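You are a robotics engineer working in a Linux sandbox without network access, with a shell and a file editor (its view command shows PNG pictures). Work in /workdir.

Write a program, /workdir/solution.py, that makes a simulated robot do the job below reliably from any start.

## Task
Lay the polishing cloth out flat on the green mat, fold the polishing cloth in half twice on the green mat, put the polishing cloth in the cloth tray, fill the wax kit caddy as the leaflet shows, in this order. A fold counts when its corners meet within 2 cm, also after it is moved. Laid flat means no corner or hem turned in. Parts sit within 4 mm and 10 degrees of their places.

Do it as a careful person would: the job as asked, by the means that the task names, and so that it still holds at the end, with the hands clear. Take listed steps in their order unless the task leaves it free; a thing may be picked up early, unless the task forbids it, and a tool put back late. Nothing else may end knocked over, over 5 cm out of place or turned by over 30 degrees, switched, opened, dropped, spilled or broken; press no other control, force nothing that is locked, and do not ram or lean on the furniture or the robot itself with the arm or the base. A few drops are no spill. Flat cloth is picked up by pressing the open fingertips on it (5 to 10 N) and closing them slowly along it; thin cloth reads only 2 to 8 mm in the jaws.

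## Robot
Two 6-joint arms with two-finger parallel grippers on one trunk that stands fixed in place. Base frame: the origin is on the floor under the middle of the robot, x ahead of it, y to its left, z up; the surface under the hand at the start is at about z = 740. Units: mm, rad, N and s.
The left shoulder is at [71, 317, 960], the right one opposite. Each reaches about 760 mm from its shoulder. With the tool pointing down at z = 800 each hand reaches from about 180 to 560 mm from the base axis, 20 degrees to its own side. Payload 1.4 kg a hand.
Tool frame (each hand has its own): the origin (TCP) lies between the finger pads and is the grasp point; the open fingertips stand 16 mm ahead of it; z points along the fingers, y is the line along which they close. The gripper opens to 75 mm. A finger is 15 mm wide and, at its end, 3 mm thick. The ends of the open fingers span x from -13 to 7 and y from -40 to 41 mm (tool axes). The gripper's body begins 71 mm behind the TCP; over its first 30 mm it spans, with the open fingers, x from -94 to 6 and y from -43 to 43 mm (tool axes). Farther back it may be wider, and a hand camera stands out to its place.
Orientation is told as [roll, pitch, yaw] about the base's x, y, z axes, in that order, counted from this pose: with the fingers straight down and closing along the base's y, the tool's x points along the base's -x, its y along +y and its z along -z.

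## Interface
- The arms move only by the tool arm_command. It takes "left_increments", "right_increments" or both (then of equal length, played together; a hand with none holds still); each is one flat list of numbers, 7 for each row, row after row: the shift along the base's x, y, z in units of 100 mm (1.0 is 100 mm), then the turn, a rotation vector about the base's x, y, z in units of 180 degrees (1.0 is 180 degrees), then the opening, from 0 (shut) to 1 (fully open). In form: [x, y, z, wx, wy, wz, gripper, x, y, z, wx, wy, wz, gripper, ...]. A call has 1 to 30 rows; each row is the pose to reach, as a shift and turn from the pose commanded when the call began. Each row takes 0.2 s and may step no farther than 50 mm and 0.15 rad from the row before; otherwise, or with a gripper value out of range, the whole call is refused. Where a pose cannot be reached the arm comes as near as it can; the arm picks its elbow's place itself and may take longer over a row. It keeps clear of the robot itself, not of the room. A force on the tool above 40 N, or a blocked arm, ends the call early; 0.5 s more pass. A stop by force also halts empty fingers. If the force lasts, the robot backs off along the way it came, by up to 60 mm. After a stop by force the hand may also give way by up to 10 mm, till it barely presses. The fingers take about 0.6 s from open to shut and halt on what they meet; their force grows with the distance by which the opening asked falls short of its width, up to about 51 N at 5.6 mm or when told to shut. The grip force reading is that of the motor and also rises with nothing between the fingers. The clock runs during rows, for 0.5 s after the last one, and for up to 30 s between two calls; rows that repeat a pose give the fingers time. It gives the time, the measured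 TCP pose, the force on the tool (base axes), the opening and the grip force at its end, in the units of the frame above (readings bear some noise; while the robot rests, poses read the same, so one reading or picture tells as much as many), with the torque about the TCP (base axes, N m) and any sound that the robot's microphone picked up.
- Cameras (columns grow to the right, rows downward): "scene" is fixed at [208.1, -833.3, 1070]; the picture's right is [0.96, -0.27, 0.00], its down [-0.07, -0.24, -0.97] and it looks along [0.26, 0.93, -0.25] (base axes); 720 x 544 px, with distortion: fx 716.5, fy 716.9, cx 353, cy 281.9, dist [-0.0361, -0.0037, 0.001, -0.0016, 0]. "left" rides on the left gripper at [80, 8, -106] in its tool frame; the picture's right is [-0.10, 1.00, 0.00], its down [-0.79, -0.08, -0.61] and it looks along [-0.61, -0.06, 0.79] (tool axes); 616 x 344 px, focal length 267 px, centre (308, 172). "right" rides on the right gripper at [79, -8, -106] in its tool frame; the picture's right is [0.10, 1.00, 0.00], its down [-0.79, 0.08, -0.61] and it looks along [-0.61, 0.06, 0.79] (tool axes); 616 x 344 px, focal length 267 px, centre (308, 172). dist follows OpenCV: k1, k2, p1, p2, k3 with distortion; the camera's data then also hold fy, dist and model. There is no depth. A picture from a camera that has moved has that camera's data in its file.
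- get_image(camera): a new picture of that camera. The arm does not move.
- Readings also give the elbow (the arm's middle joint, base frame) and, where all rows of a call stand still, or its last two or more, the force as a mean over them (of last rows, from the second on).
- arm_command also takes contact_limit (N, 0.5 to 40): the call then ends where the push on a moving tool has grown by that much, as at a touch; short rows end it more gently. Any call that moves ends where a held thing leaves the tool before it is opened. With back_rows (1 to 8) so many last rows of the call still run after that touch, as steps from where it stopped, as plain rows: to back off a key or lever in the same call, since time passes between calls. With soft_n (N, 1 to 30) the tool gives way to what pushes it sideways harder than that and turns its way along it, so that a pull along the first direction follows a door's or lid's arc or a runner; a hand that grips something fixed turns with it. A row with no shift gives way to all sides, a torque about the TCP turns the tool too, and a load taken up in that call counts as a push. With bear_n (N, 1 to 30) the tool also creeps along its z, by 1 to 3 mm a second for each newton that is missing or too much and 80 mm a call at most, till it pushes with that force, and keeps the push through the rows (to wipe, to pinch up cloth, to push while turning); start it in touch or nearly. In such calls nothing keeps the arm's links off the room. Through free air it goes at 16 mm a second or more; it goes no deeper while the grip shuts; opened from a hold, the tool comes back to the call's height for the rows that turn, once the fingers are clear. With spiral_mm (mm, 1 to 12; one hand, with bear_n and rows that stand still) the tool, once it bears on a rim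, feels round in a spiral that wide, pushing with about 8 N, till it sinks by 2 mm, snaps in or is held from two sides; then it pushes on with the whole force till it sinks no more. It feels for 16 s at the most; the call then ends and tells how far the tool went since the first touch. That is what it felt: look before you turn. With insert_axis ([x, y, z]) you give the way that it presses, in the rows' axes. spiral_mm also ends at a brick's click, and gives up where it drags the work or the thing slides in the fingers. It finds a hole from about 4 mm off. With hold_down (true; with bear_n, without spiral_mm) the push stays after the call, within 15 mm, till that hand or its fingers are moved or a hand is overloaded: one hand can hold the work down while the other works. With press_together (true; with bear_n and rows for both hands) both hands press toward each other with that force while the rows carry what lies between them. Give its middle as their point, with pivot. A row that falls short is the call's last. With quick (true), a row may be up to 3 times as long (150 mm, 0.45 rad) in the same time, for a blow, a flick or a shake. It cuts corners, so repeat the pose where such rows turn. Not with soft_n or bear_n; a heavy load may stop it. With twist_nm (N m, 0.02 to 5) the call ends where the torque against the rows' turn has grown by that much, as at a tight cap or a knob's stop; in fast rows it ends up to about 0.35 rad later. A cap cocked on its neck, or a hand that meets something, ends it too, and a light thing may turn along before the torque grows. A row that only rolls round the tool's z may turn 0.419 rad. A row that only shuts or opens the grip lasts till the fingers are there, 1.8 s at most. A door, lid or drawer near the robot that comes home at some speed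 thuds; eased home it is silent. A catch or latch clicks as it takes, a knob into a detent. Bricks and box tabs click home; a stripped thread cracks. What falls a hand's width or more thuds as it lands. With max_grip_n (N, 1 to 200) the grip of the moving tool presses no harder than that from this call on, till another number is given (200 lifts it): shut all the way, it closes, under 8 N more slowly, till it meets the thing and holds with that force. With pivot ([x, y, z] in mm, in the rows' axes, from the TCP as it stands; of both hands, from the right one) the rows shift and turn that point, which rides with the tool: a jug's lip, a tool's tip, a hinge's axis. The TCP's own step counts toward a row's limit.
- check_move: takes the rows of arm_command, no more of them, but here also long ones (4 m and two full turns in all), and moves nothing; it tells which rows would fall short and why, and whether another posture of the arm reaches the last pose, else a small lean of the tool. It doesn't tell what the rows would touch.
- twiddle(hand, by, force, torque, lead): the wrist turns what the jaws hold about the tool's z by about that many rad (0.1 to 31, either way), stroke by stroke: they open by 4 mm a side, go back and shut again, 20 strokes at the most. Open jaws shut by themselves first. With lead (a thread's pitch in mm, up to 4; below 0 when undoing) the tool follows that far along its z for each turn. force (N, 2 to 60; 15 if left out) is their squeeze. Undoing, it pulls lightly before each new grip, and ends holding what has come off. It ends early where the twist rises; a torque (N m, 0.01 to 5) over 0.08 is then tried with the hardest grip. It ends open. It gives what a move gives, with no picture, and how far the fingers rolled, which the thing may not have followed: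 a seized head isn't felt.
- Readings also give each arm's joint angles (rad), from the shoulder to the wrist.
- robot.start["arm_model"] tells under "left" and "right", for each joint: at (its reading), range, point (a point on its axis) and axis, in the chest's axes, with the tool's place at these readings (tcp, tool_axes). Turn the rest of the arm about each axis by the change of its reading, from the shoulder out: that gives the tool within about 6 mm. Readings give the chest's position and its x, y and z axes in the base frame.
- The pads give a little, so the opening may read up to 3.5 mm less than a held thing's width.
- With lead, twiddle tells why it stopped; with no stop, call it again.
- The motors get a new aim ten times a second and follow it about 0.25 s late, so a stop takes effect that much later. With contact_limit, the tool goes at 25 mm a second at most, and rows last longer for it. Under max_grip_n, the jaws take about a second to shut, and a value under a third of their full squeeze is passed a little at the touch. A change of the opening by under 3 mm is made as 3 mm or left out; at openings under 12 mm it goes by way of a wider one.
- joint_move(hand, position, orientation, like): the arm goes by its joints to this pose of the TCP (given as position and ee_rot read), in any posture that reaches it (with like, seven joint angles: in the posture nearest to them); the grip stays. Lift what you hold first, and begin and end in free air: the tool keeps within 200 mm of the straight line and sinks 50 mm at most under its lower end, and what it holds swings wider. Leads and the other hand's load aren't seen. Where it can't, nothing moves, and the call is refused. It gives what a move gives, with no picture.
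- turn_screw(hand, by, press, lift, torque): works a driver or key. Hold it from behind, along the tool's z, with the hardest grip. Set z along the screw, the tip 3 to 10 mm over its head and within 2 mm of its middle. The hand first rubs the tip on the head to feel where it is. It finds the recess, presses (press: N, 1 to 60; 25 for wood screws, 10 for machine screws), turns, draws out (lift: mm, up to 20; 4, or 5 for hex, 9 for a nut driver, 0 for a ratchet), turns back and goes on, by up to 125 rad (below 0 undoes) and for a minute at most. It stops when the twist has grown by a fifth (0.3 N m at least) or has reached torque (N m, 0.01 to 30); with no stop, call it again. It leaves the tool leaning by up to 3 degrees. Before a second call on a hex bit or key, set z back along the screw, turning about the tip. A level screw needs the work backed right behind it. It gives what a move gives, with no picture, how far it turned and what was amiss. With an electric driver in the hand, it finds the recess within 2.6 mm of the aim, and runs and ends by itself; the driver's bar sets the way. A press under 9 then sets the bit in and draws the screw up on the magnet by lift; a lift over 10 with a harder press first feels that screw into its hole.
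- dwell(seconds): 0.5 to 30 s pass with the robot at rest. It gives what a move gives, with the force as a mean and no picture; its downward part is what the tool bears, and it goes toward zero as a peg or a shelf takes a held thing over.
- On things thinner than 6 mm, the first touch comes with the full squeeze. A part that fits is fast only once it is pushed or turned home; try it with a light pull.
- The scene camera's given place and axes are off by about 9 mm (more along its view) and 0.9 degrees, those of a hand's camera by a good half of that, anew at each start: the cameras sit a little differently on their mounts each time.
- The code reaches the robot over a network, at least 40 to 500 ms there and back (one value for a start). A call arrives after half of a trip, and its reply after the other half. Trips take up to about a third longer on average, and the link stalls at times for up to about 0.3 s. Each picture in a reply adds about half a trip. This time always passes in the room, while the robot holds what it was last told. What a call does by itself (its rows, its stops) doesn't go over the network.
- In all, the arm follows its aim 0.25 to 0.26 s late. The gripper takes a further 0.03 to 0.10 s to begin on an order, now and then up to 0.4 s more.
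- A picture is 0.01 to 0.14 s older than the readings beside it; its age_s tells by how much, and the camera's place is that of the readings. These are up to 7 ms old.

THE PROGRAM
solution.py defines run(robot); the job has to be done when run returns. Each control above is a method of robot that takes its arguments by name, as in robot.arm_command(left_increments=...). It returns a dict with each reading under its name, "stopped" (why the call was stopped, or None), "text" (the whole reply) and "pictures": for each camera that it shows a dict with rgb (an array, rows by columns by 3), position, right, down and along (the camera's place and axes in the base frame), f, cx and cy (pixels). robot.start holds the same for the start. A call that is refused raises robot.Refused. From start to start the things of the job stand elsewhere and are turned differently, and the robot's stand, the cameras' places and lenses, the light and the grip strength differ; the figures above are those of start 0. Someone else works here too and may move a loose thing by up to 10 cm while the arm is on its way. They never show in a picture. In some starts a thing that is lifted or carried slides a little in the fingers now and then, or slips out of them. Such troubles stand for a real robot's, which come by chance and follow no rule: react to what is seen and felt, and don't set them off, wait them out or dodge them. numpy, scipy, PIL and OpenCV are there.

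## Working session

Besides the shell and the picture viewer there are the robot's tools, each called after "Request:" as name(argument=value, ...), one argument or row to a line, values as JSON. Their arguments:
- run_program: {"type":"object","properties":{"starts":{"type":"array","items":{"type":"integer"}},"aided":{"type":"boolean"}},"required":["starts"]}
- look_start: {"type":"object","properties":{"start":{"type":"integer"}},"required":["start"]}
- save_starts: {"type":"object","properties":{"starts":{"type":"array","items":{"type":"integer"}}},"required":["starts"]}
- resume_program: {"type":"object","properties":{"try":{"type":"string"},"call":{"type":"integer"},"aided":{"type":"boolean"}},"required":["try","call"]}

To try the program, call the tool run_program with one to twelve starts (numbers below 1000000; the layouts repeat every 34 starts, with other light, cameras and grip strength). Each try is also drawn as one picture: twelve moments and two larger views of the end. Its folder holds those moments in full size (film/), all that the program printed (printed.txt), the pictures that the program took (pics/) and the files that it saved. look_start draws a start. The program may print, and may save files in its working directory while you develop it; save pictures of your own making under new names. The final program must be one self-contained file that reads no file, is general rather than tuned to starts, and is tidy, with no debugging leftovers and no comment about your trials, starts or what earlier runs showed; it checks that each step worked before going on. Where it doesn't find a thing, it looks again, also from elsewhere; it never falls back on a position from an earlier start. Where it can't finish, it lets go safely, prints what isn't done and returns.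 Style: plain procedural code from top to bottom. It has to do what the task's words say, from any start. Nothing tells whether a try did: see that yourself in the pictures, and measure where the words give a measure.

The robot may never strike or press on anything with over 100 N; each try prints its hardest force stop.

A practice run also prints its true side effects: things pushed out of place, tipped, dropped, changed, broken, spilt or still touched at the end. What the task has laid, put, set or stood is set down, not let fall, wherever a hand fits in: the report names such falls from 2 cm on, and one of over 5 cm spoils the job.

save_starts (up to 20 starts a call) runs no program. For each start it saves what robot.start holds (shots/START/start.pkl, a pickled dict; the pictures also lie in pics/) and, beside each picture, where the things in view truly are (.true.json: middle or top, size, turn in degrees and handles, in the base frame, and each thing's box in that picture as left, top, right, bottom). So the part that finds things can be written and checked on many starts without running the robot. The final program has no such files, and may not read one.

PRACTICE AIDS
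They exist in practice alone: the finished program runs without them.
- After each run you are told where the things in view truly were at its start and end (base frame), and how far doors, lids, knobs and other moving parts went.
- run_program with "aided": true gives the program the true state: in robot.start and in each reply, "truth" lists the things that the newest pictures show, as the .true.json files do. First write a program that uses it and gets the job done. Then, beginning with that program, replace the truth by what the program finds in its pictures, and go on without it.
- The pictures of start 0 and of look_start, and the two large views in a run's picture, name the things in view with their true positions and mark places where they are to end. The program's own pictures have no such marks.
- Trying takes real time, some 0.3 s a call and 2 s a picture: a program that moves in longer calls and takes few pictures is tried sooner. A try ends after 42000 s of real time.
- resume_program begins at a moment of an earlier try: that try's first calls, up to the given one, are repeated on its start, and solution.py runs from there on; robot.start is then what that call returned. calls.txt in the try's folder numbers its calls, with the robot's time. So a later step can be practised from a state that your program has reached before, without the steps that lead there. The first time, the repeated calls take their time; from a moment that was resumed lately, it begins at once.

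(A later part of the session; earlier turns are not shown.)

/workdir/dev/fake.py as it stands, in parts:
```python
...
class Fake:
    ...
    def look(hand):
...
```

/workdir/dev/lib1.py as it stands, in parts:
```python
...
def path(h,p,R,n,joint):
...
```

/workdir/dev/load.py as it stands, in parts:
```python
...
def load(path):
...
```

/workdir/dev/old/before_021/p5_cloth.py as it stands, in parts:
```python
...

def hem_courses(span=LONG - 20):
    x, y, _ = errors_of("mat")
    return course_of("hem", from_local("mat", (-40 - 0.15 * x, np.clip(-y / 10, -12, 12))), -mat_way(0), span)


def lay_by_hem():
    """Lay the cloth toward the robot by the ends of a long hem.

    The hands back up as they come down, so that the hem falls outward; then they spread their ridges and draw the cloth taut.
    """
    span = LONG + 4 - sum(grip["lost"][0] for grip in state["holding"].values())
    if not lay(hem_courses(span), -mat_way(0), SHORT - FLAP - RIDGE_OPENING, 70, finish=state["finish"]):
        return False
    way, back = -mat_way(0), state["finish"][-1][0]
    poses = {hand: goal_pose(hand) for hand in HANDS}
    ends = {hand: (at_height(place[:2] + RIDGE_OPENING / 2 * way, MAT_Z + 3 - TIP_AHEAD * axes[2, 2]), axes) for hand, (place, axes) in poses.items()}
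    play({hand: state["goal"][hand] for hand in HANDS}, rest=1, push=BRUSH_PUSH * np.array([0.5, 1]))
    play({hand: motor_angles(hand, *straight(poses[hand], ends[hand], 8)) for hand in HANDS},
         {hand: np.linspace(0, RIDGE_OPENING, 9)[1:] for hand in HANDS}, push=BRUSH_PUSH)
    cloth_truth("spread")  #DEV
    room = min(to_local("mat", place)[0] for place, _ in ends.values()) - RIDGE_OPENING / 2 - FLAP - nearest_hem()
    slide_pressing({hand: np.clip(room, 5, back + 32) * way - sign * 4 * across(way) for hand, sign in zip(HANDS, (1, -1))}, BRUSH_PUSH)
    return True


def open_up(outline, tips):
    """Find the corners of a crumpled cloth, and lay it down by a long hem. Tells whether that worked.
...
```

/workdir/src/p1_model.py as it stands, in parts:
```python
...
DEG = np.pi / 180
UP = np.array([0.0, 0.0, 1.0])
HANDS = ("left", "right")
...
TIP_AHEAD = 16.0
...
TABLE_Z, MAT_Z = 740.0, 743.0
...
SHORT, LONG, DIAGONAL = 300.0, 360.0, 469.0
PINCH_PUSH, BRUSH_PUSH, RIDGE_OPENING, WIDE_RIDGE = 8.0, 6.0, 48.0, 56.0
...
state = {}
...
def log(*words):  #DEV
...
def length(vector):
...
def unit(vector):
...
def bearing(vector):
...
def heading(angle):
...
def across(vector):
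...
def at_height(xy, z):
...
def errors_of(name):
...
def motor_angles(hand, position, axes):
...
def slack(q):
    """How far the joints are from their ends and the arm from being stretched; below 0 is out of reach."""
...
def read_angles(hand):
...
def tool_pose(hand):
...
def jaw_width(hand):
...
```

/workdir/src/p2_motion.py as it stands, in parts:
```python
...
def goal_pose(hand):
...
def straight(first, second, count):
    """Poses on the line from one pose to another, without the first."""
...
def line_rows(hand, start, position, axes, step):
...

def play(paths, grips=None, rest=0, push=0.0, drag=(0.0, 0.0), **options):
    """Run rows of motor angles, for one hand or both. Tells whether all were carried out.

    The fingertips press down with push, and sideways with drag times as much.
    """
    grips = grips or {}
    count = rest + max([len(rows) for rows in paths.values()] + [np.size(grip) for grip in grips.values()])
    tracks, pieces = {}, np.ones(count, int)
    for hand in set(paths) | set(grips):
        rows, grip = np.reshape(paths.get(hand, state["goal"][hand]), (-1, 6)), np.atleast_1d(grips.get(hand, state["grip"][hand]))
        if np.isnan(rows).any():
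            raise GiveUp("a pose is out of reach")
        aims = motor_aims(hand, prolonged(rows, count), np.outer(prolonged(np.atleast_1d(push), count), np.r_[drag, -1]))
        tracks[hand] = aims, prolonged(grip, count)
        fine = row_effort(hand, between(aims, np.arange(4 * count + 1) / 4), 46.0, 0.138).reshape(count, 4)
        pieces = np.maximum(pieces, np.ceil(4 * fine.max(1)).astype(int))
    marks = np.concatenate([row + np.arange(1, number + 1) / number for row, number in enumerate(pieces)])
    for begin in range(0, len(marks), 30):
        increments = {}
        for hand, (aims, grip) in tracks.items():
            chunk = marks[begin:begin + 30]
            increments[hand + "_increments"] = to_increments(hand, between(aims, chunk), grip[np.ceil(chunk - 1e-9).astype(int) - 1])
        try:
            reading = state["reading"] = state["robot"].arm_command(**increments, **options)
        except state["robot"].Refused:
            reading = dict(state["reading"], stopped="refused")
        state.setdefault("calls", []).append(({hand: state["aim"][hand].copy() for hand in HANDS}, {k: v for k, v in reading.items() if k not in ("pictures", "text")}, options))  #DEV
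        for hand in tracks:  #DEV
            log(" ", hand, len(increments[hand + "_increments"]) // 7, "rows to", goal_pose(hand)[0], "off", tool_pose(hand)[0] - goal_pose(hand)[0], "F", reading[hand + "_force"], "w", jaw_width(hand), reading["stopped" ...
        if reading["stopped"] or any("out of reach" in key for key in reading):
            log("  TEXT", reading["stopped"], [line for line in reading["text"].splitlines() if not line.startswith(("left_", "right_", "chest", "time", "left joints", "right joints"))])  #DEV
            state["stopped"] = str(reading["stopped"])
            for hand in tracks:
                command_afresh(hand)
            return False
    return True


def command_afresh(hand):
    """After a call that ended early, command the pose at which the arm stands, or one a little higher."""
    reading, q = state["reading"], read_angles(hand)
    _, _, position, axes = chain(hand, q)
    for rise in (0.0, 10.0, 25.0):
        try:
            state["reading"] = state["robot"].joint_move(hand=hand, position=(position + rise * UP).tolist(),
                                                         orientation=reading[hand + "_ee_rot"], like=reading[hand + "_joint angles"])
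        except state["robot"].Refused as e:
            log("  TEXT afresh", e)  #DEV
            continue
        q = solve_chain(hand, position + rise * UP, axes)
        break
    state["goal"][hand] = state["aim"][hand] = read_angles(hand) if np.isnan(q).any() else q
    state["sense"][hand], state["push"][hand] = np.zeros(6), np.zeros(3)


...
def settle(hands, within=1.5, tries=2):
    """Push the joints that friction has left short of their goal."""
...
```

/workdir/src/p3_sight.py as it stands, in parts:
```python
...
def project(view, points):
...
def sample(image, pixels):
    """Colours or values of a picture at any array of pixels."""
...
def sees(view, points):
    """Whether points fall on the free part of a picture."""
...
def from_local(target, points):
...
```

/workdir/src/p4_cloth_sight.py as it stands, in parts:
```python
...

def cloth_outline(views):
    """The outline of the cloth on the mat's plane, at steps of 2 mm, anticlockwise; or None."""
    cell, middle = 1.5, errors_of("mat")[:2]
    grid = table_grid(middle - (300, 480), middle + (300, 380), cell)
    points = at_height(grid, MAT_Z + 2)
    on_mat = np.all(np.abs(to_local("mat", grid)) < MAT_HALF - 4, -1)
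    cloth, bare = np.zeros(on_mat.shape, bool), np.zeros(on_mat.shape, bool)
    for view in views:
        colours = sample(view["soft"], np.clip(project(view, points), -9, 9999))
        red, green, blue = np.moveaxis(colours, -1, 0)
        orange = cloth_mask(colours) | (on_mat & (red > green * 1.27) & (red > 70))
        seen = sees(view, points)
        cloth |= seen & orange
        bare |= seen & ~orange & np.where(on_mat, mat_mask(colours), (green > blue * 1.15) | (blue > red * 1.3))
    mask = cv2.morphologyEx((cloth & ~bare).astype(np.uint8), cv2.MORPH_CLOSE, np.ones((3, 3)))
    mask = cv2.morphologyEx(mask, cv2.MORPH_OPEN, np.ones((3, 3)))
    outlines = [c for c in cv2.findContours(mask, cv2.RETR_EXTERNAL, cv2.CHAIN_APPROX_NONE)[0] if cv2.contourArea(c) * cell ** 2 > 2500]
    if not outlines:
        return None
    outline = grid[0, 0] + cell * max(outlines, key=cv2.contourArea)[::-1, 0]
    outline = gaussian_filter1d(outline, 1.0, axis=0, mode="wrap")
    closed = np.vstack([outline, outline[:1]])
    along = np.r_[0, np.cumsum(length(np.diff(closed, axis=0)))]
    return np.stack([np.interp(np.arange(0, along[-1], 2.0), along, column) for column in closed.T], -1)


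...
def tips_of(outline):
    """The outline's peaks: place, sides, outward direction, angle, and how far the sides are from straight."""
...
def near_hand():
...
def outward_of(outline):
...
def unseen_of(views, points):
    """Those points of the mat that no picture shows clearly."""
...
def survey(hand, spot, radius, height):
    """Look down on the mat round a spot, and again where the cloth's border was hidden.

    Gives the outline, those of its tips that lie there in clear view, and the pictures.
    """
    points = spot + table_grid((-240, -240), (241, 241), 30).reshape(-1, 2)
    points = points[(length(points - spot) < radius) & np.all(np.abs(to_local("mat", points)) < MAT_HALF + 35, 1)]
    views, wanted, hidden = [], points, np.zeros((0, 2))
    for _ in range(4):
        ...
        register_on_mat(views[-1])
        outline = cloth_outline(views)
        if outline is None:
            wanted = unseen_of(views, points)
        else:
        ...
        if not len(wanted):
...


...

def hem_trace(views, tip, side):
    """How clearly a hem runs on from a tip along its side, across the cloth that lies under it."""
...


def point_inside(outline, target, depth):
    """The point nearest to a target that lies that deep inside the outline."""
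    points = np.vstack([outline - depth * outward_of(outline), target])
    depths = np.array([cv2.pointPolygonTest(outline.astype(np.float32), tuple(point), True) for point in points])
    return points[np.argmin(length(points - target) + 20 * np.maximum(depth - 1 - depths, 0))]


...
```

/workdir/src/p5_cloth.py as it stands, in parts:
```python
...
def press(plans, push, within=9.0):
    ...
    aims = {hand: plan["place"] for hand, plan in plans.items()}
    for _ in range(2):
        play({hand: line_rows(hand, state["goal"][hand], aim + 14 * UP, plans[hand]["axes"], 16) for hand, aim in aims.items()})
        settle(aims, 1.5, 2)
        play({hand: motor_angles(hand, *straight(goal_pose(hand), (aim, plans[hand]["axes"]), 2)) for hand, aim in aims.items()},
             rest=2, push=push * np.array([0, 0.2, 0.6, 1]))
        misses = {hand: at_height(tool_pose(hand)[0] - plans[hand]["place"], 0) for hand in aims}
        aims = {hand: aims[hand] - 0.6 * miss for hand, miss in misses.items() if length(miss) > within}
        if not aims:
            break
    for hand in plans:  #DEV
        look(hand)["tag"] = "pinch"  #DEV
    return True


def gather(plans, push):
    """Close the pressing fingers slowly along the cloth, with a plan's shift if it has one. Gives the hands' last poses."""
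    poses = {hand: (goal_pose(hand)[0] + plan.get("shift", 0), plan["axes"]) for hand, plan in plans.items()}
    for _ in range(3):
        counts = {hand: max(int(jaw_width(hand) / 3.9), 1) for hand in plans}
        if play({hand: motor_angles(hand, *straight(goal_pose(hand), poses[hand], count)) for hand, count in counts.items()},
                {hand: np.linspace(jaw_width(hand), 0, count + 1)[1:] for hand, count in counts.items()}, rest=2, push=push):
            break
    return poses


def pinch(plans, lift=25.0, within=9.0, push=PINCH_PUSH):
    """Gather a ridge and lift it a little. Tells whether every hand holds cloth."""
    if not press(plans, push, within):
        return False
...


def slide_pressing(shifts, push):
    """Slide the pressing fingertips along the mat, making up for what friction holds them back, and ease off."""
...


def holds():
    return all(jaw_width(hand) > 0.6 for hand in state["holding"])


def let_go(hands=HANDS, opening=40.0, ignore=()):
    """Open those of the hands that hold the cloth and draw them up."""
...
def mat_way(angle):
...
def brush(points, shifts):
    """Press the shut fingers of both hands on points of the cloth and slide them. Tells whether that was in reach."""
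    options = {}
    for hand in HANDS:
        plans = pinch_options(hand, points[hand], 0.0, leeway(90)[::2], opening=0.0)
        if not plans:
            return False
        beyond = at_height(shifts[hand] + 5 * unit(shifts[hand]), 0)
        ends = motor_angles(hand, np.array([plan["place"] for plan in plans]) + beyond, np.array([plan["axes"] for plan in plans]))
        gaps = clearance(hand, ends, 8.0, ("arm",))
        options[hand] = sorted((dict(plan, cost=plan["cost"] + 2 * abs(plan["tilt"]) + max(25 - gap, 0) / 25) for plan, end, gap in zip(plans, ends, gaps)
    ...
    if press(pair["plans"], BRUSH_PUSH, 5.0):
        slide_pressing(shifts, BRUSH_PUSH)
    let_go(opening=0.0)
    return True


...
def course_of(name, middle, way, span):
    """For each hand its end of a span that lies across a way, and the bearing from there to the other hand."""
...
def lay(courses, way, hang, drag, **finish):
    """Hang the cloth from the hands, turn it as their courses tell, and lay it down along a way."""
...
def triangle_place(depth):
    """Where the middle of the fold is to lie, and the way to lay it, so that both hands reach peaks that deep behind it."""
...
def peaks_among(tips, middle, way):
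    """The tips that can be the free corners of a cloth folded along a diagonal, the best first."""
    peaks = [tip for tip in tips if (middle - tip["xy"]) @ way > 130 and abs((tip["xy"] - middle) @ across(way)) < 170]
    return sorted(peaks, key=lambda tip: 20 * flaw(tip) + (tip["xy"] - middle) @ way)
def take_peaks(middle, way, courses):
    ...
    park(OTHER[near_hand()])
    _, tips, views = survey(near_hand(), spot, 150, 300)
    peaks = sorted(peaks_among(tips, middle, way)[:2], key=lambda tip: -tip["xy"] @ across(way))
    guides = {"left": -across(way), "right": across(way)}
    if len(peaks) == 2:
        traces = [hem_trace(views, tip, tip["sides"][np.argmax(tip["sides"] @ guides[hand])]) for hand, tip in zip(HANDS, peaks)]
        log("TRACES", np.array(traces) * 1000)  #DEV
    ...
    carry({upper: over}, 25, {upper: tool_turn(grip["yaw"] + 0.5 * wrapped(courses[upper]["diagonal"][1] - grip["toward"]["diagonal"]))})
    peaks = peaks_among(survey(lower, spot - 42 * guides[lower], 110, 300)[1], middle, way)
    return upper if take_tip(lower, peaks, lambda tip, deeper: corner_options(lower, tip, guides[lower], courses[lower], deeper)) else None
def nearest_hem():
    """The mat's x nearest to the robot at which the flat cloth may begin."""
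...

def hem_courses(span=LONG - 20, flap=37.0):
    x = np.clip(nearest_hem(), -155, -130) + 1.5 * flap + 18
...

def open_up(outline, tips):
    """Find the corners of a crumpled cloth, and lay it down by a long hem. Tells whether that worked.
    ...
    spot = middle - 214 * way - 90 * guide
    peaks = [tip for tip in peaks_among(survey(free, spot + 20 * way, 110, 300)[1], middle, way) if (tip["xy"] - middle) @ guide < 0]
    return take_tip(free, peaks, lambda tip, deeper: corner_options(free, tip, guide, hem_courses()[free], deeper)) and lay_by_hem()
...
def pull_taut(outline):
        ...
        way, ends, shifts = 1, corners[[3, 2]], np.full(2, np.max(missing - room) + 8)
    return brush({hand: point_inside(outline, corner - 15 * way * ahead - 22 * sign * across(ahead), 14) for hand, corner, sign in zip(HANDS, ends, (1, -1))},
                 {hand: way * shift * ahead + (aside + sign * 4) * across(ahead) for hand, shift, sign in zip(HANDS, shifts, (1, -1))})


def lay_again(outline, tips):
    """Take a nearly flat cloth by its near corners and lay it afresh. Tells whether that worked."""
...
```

```bash
cd /workdir; mkdir -p dev/old/before_022 && cp src/p*.py dev/e17.py dev/old/before_022/ && python3 - <<'E'
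import re
def sub(path, old, new, n=1):
    s=open(path).read(); assert s.count(old)>=1, (path, old[:60]); open(path,'w').write(s.replace(old,new,n))
m='src/p2_motion.py'
sub(m,'''def play(paths, grips=None, rest=0, push=0.0, drag=(0.0, 0.0), **options):
    """Run rows of motor angles, for one hand or both. Tells whether all were carried out.

    The fingertips press down with push, and sideways with drag times as much.
    """
    grips = grips or {}
''','''def play(paths, grips=None, rest=0, push=0.0, drags=None, **options):
    """Run rows of motor angles, for one hand or both. Tells whether all were carried out.

    The fingertips press down with push, and sideways with their hand's drag times as much.
    """
    grips, drags = grips or {}, drags or {}
''')
sub(m,"np.r_[drag, -1]))","np.r_[drags.get(hand, (0, 0)), -1]))")
sub(m,'''            for hand in tracks:
                command_afresh(hand)
            return False
''','''            for hand in HANDS:
                if "now the measured one" in state["stopped"]:
                    take_over(hand, read_angles(hand))
                elif hand in tracks:
                    command_afresh(hand)
            return False
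''')
sub(m,'''def command_afresh(hand):''','''def take_over(hand, q):
    state["goal"][hand] = state["aim"][hand] = q
    state["sense"][hand], state["push"][hand] = np.zeros(6), np.zeros(3)


def command_afresh(hand):''')
sub(m,'''    state["goal"][hand] = state["aim"][hand] = read_angles(hand) if np.isnan(q).any() else q
    state["sense"][hand], state["push"][hand] = np.zeros(6), np.zeros(3)
''','''    take_over(hand, read_angles(hand) if np.isnan(q).any() else q)
''')

c='src/p5_cloth.py'
sub(c,'''    for _ in range(2):
        play({hand: line_rows(hand, state["goal"][hand], aim + 14 * UP, plans[hand]["axes"], 16) for hand, aim in aims.items()})
        settle(aims, 1.5, 2)
''','''    for _ in range(2):
        for _ in range(2):
            play({hand: line_rows(hand, state["goal"][hand], aim + 14 * UP, plans[hand]["axes"], 16) for hand, aim in aims.items()})
            astray = [hand for hand in aims if length(tool_pose(hand)[0] - goal_pose(hand)[0]) > 8]
            if not astray:
                break
            log("ASTRAY", astray)  #DEV
            for hand in astray:
                command_afresh(hand)
        settle(aims, 1.5, 2)
''')
s=open(c).read()
a=s.index('def gather('); b=s.index('def pinch(')
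s=s[:a]+'''def gather(plans, push):
    """Close the pressing fingers slowly along the cloth, with a plan's shift if it has one. Gives the hands' last poses."""
    poses = {hand: (goal_pose(hand)[0] + plan.get("shift", 0), plan["axes"]) for hand, plan in plans.items()}
    for _ in range(3):
        counts = {hand: max(int(jaw_width(hand) / 3.9), 1) for hand in plans}
        rows = state["pace"] * max(counts.values()) + 3
        if play({hand: motor_angles(hand, *straight(goal_pose(hand), poses[hand], state["pace"] * count)) for hand, count in counts.items()},
                {hand: np.repeat(np.linspace(jaw_width(hand), 0, count + 1)[1:], state["pace"]) for hand, count in counts.items()},
                rest=3, push=push + 0.4 * (-1) ** np.arange(rows)):
            break
    return poses


'''+s[b:]
a=s.index('def slide_pressing('); b=s.index('def holds(')
s=s[:a]+'''def slide_pressing(shifts, push, opening=None):
    """Slide the pressing fingertips along the mat, making up for what friction holds them back; they may open meanwhile."""
    poses = {hand: goal_pose(hand) for hand in shifts}
    aims = {hand: poses[hand][0] + at_height(shift, 0) for hand, shift in shifts.items()}
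    ends, count = dict(aims), 7 if opening else int(max(length(shift) for shift in shifts.values()) / 9) + 2
    grips = opening and {hand: np.linspace(0, opening, count + 1)[1:] for hand in shifts}
    for _ in range(2):
        rows = {hand: motor_angles(hand, *straight(goal_pose(hand), (aim, poses[hand][1]), count)) for hand, aim in aims.items()}
        if min(slack(q).min() for q in rows.values()) < 0 or not play(rows, grips, 0, push, {hand: 0.4 * unit(shift) for hand, shift in shifts.items()}):
            break
        short = {hand: (end - tool_pose(hand)[0])[:2] for hand, end in ends.items()}
        aims, count = {hand: aim + at_height(np.clip(short[hand], -10, 10), 0) for hand, aim in aims.items()}, 2
        if opening or max(map(length, short.values())) < 4:
            break
    for hand in shifts:  #DEV
        look(hand)["tag"] = "slid"  #DEV


def ease_off():
    play({hand: read_angles(hand) for hand in state["holding"]}, rest=1, push=0.3 * BRUSH_PUSH)


'''+s[b:]
s=s.replace('''        slide_pressing(shifts, BRUSH_PUSH)
    let_go(opening=0.0)''','''        slide_pressing(shifts, BRUSH_PUSH)
        ease_off()
    let_go(opening=0.0)''')
a=s.index('def hem_courses('); b=s.index('def open_up(')
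s=s[:a]+'''def hem_courses(span=LONG - 20):
    x = np.clip(nearest_hem(), -155, -130) + 79
    return course_of("hem", from_local("mat", (x, np.clip(-errors_of("mat")[1] / 10, -12, 12))), -mat_way(0), span)


def lay_by_hem():
    """Lay the cloth toward the robot by the ends of a long hem, of which a flap hangs beyond the fingers.

    The hands back up as they come down, so that the flap falls outward. Then the fingers press and open,
    which undoes the ridge, and draw the hem and the cloth taut.
    """
    span, way = LONG + 4 - sum(grip["lost"][0] for grip in state["holding"].values()), -mat_way(0)
    state["detail"] = 1  #DEV
    if not lay(hem_courses(span), way, SHORT - 61, 70, finish=state["finish"]):
        return False
    poses = {hand: goal_pose(hand) for hand in HANDS}
    tips = {hand: place[2] + TIP_AHEAD * axes[2, 2] - MAT_Z - 2.5 for hand, (place, axes) in poses.items()}
    play({hand: motor_angles(hand, place - tips[hand] * UP, axes) for hand, (place, axes) in poses.items()}, rest=2, push=BRUSH_PUSH * np.array([0.2, 0.6, 1]))
    outward = {"left": -across(way), "right": across(way)}
    slide_pressing({hand: 22 * way + 2 * outward[hand] for hand in HANDS}, BRUSH_PUSH, 44.0)
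    slide_pressing({hand: (state["finish"][-1][0] + 22) * way + state["spread"] * outward[hand] for hand in HANDS}, BRUSH_PUSH)
    ease_off()
    return True


'''+s[b:]
s=s.replace('''(middle - tip["xy"]) @ way > 130 and''','''(middle - tip["xy"]) @ way > 85 and''')
s=s.replace('''    _, tips, views = survey(near_hand(), spot, 150, 300)
''','''    outline, tips, views = survey(near_hand(), spot, 160, 300)
''')
s=s.replace('''hem_trace(views, tip, tip["sides"]''','''hem_trace(views, outline, tip, tip["sides"]''')
s=s.replace('''survey(lower, spot - 42 * guides[lower], 110, 300)''','''survey(lower, spot + 25 * way - 42 * guides[lower], 135, 300)''')
s=s.replace('''survey(free, spot + 20 * way, 110, 300)''','''survey(free, spot + 30 * way, 130, 300)''')
a=s.index('def lay_again(')
s=s[:a]
s=s.replace('''corner - 15 * way * ahead - 22 * sign * across(ahead), 14) for hand, corner, sign in zip(HANDS, ends, (1, -1))},
                 {hand: way * shift * ahead + (aside + sign * 4) * across(ahead) for''','''corner - 11 * way * ahead - 20 * sign * across(ahead), 10) for hand, corner, sign in zip(HANDS, ends, (1, -1))},
                 {hand: way * shift * ahead + (aside + sign * spread) * across(ahead) for''')
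s=s.replace('''    return brush({hand: point_inside(outline, corner - 11''','''    spread = np.clip((LONG - length(ends[0] - ends[1])) / 2 + 6, 0, 20)
    return brush({hand: point_inside(outline, corner - 11''')
open(c,'w').write(s)

g='src/p4_cloth_sight.py'
sub(g,'''def cloth_outline(views):
    """The outline of the cloth on the mat's plane, at steps of 2 mm, anticlockwise; or None."""''','''def cloth_outline(views, spot, radius):
    """The outline of the cloth that lies round a spot, on the mat's plane, at steps of 2 mm, anticlockwise; or None."""''')
sub(g,'''    outlines = [c for c in cv2.findContours(mask, cv2.RETR_EXTERNAL, cv2.CHAIN_APPROX_NONE)[0] if cv2.contourArea(c) * cell ** 2 > 2500]
    if not outlines:
        return None
    outline = grid[0, 0] + cell * max(outlines, key=cv2.contourArea)[::-1, 0]
''','''    pieces = cv2.connectedComponents(mask)[1]
    sizes = np.bincount(pieces[length(grid - spot) < radius], minlength=2)[1:] * cell ** 2
    if sizes.max() < 700:
        return None
    outline = cv2.findContours((pieces == 1 + np.argmax(sizes)).astype(np.uint8), cv2.RETR_EXTERNAL, cv2.CHAIN_APPROX_NONE)[0][0]
    outline = grid[0, 0] + cell * outline[::-1, 0]
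''')
sub(g,"outline = cloth_outline(views)\n        if","outline = cloth_outline(views, spot, radius)\n        if")
s=open(g).read()
a=s.index('def hem_trace('); b=s.index('def point_inside(')
s=s[:a]+'''def depths_in(outline, points):
    """How far inside the outline the points lie."""
    return np.array([cv2.pointPolygonTest(outline.astype(np.float32), tuple(point), True) for point in points])


def hem_trace(views, outline, tip, side):
    """How clearly a hem runs on from a tip along its side, across the cloth that lies under it."""
    along, aside = np.arange(30, 190, 3.0)[:, None, None], np.arange(-9, 9.1, 0.7)[:, None]
    best = 0.0
    for way in heading(bearing(side) + np.arange(-8, 9) * DEG):
        line = tip["xy"] + 30 * side + (along - 30) * way
        points = at_height(line + aside * across(way), MAT_Z + 3)[depths_in(outline, line[:, 0]) > 13]
        for view in views * (len(points) > 0):
            shown = sees(view, points).all(1)
            if shown.sum() >= 18:
                shade = np.log(sample(view["soft"], project(view, points[shown][:35])).sum(-1))
                step = shade[:, 4:] - shade[:, :-4]
                best = max(best, np.abs(np.clip(step - gaussian_filter1d(step, 5, axis=1), -0.06, 0.06).mean(0)).max())
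    return best


'''+s[b:]
s=s.replace('''    depths = np.array([cv2.pointPolygonTest(outline.astype(np.float32), tuple(point), True) for point in points])
    return points[np.argmin(length(points - target) + 20 * np.maximum(depth - 1 - depths, 0))]''','''    return points[np.argmin(length(points - target) + 20 * np.maximum(depth - 1 - depths_in(outline, points), 0))]''')
open(g,'w').write(s)
E
cat dev/mk.sh; dev/mk.sh dev/e17.py; cat > dev/t16.py <<'E'
# layer order test on recorded triangle surveys
from load import *
import re
for run in sorted(glob.glob('/workdir/runs/0[12][0-9]_start*')):
    if os.path.basename(run)[:3] not in ('019','020','021') or not os.path.exists(run+'/views.pkl'): continue
    L=open(run+'/log.txt').read().splitlines()
    idx=[i for i,l in enumerate(L) if 'TRACES' in l]
    if not idx: continue
    V=load(run+'/views.pkl')
    for i in idx:
        sv=[l for l in L[:i] if ' SURVEY ' in l][-1]; k=int(sv.split('SURVEY')[1].split()[0])
        spot=from_local('mat',np.array(re.search(r'\[([^\]]*)\]',sv).group(1).split(),float))
        vs=[V[n-1] for n in state['surveys'][k]]
        o=cloth_outline(vs,spot,160); 
        middle,way=S.triangle_place(230)
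        tips=[t for t in tips_of(o) if length(t['xy']-spot)<160 and length(unseen_of(vs,o+5*outward_of(o))-t['xy']).min(initial=99)>25]
        peaks=sorted(peaks_among(tips,spot+200*way,way)[:2],key=lambda t:-t['xy']@across(way))
        if len(peaks)<2: continue
        g={"left":-across(way),"right":across(way)}
        tr=[hem_trace(vs,o,t,t['sides'][np.argmax(t['sides']@g[h])]) for h,t in zip(HANDS,peaks)]
        nxt=[l for l in L[i:] if 'ACT take' in l or 'DONE' in l or ' LAY' in l][:4]
        hands=[l.split('take')[1].split()[0] if 'take' in l else 'X' for l in nxt]
        print(os.path.basename(run),k,L[i].split('TRACES')[1],(np.array(tr)*1000).round(1),hands)
E
cd dev; python3 t16.py
```

```text
#!/bin/bash
cd /workdir; python3 dev/build.py solution.py src/p[1-8]*.py src/x_layouts.py src/x_dev.py "$@"; python3 -m py_compile solution.py
019_start0 3  [23.3 10.5] [21.5 11.8] ['left', 'right', 'X', 'left']
019_start1 3  [44.2  7.1] [48.   5.2] ['left', 'right', 'X', 'left']
019_start11 4  [18.  10.4] [0.  8.1] ['left', 'right', 'right', 'X']
019_start13 3  [54.4 13.1] [53.7 10.9] ['left', 'right', 'X', 'left']
019_start17 3  [30.4  8.2] [43.1  9.3] ['left', 'right', 'X', 'left']
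019_start22 5  [ 8.8 35.6] [ 6.7 37. ] ['right', 'left', 'left', 'X']
019_start4 3  [20.5  9.3] [25.9  8.7] ['left', 'right', 'X', 'left']
019_start6 4  [10.9 23.2] [11.4 38.5] ['right', 'left', 'X', 'right']
019_start9 5  [ 9.9 25.5] [ 8.5 34.7] ['right', 'left', 'X', 'right']
020_start0 5  [34.7 10.1] [48.5  8.9] ['left', 'right', 'X', 'left']
020_start11 3  [17.7 11.7] [12.6  8.1] ['left', 'right', 'X', 'left']
020_start13 3  [44.1 11.3] [42.8  0. ] ['left', 'right', 'X', 'left']
020_start17 3  [37.3 10.6] [40.2 10.4] ['left', 'right', 'X', 'left']
020_start22 3  [ 7.  20.3] [ 7.5 19.7] ['right', 'left', 'X', 'right']
020_start4 3  [51.3 23.3] [51.   6.7] ['left', 'right', 'X', 'left']
020_start8 9  [12.4 31.6] [ 8.9 31.5] ['right', 'left', 'X', 'right']
020_start9 10  [ 7.5 15.7] [11.4 11.4] ['right', 'right', 'left', 'X']
021_start0 3  [35.3 11.6] [39.5  7.5] ['left', 'right', 'X', 'left']
021_start1 3  [39.4  9.3] [0.  7.5] ['left', 'right', 'X', 'left']
021_start11 3  [39.9  7. ] [0.  6.8] ['left', 'X', 'left', 'X']
021_start17 4  [46.5 11.1] [43.6 10.3] ['left', 'right', 'X', 'left']
021_start2 10  [15.4 19. ] [10.5 15.7] ['left', 'X']
021_start22 4  [ 6.3 15.6] [ 7.7 19.8] ['right', 'left', 'X', 'right']
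021_start26 6  [53.  11.1] [51.1 10.6] ['left', 'right', 'X', 'left']
021_start4 9  [ 4.5 56.8] [0. 6.] ['right', 'X']
021_start5 3  [47.8 11.5] [50.1  9.9] ['left', 'right', 'X', 'left']
021_start8 3  [44.6  8.1] [47.   7.2] ['left', 'right', 'X', 'left']
```

```bash
cd /workdir; ls; ls src dev; wc -l src/*.py
```

```text
__pycache__
dev
pics
runs
shots
solution.py
src
start0
view
dev:
build.py
cal1.py
cal2.py
cal3.py
e0.py
e1.py
e10.py
e11.py
e12.py
e13.py
e14.py
e15.py
e16.py
e17.py
e2.py
e3.py
e4.py
e5.py
e6.py
e7.py
e8.py
e9.py
fake.py
fric.py
g1.py
g2.py
kin.py
kp.py
lg.sh
lib0.py
lib1.py
load.py
mk.sh
mkresume.py
mont.py
old
old_p5_run008.py
src_before_017
sumlog.sh
summary.py
summary2.py
t1.py
t10.py
t11.py
t12.py
t13.py
t14.py
t15.py
t16.py
t2.py
t3.py
t4.py
t5.py
t6.py
t7.py
t8.py
t9.py
tips.py
v1.py
v10.py
v11.py
v12.py
v2.py
v3.py
v4.py
v5.py
v6.py
v7.py
v8.py
v9.py

src:
p1_model.py
p2_motion.py
p3_sight.py
p4_cloth_sight.py
p5_cloth.py
p6_fold.py
x_dev.py
x_layouts.py
x_resume.py
   254 src/p1_model.py
   392 src/p2_motion.py
   347 src/p3_sight.py
   134 src/p4_cloth_sight.py
   437 src/p5_cloth.py
   239 src/p6_fold.py
    47 src/x_dev.py
     3 src/x_layouts.py
    15 src/x_resume.py
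  1868 total
```

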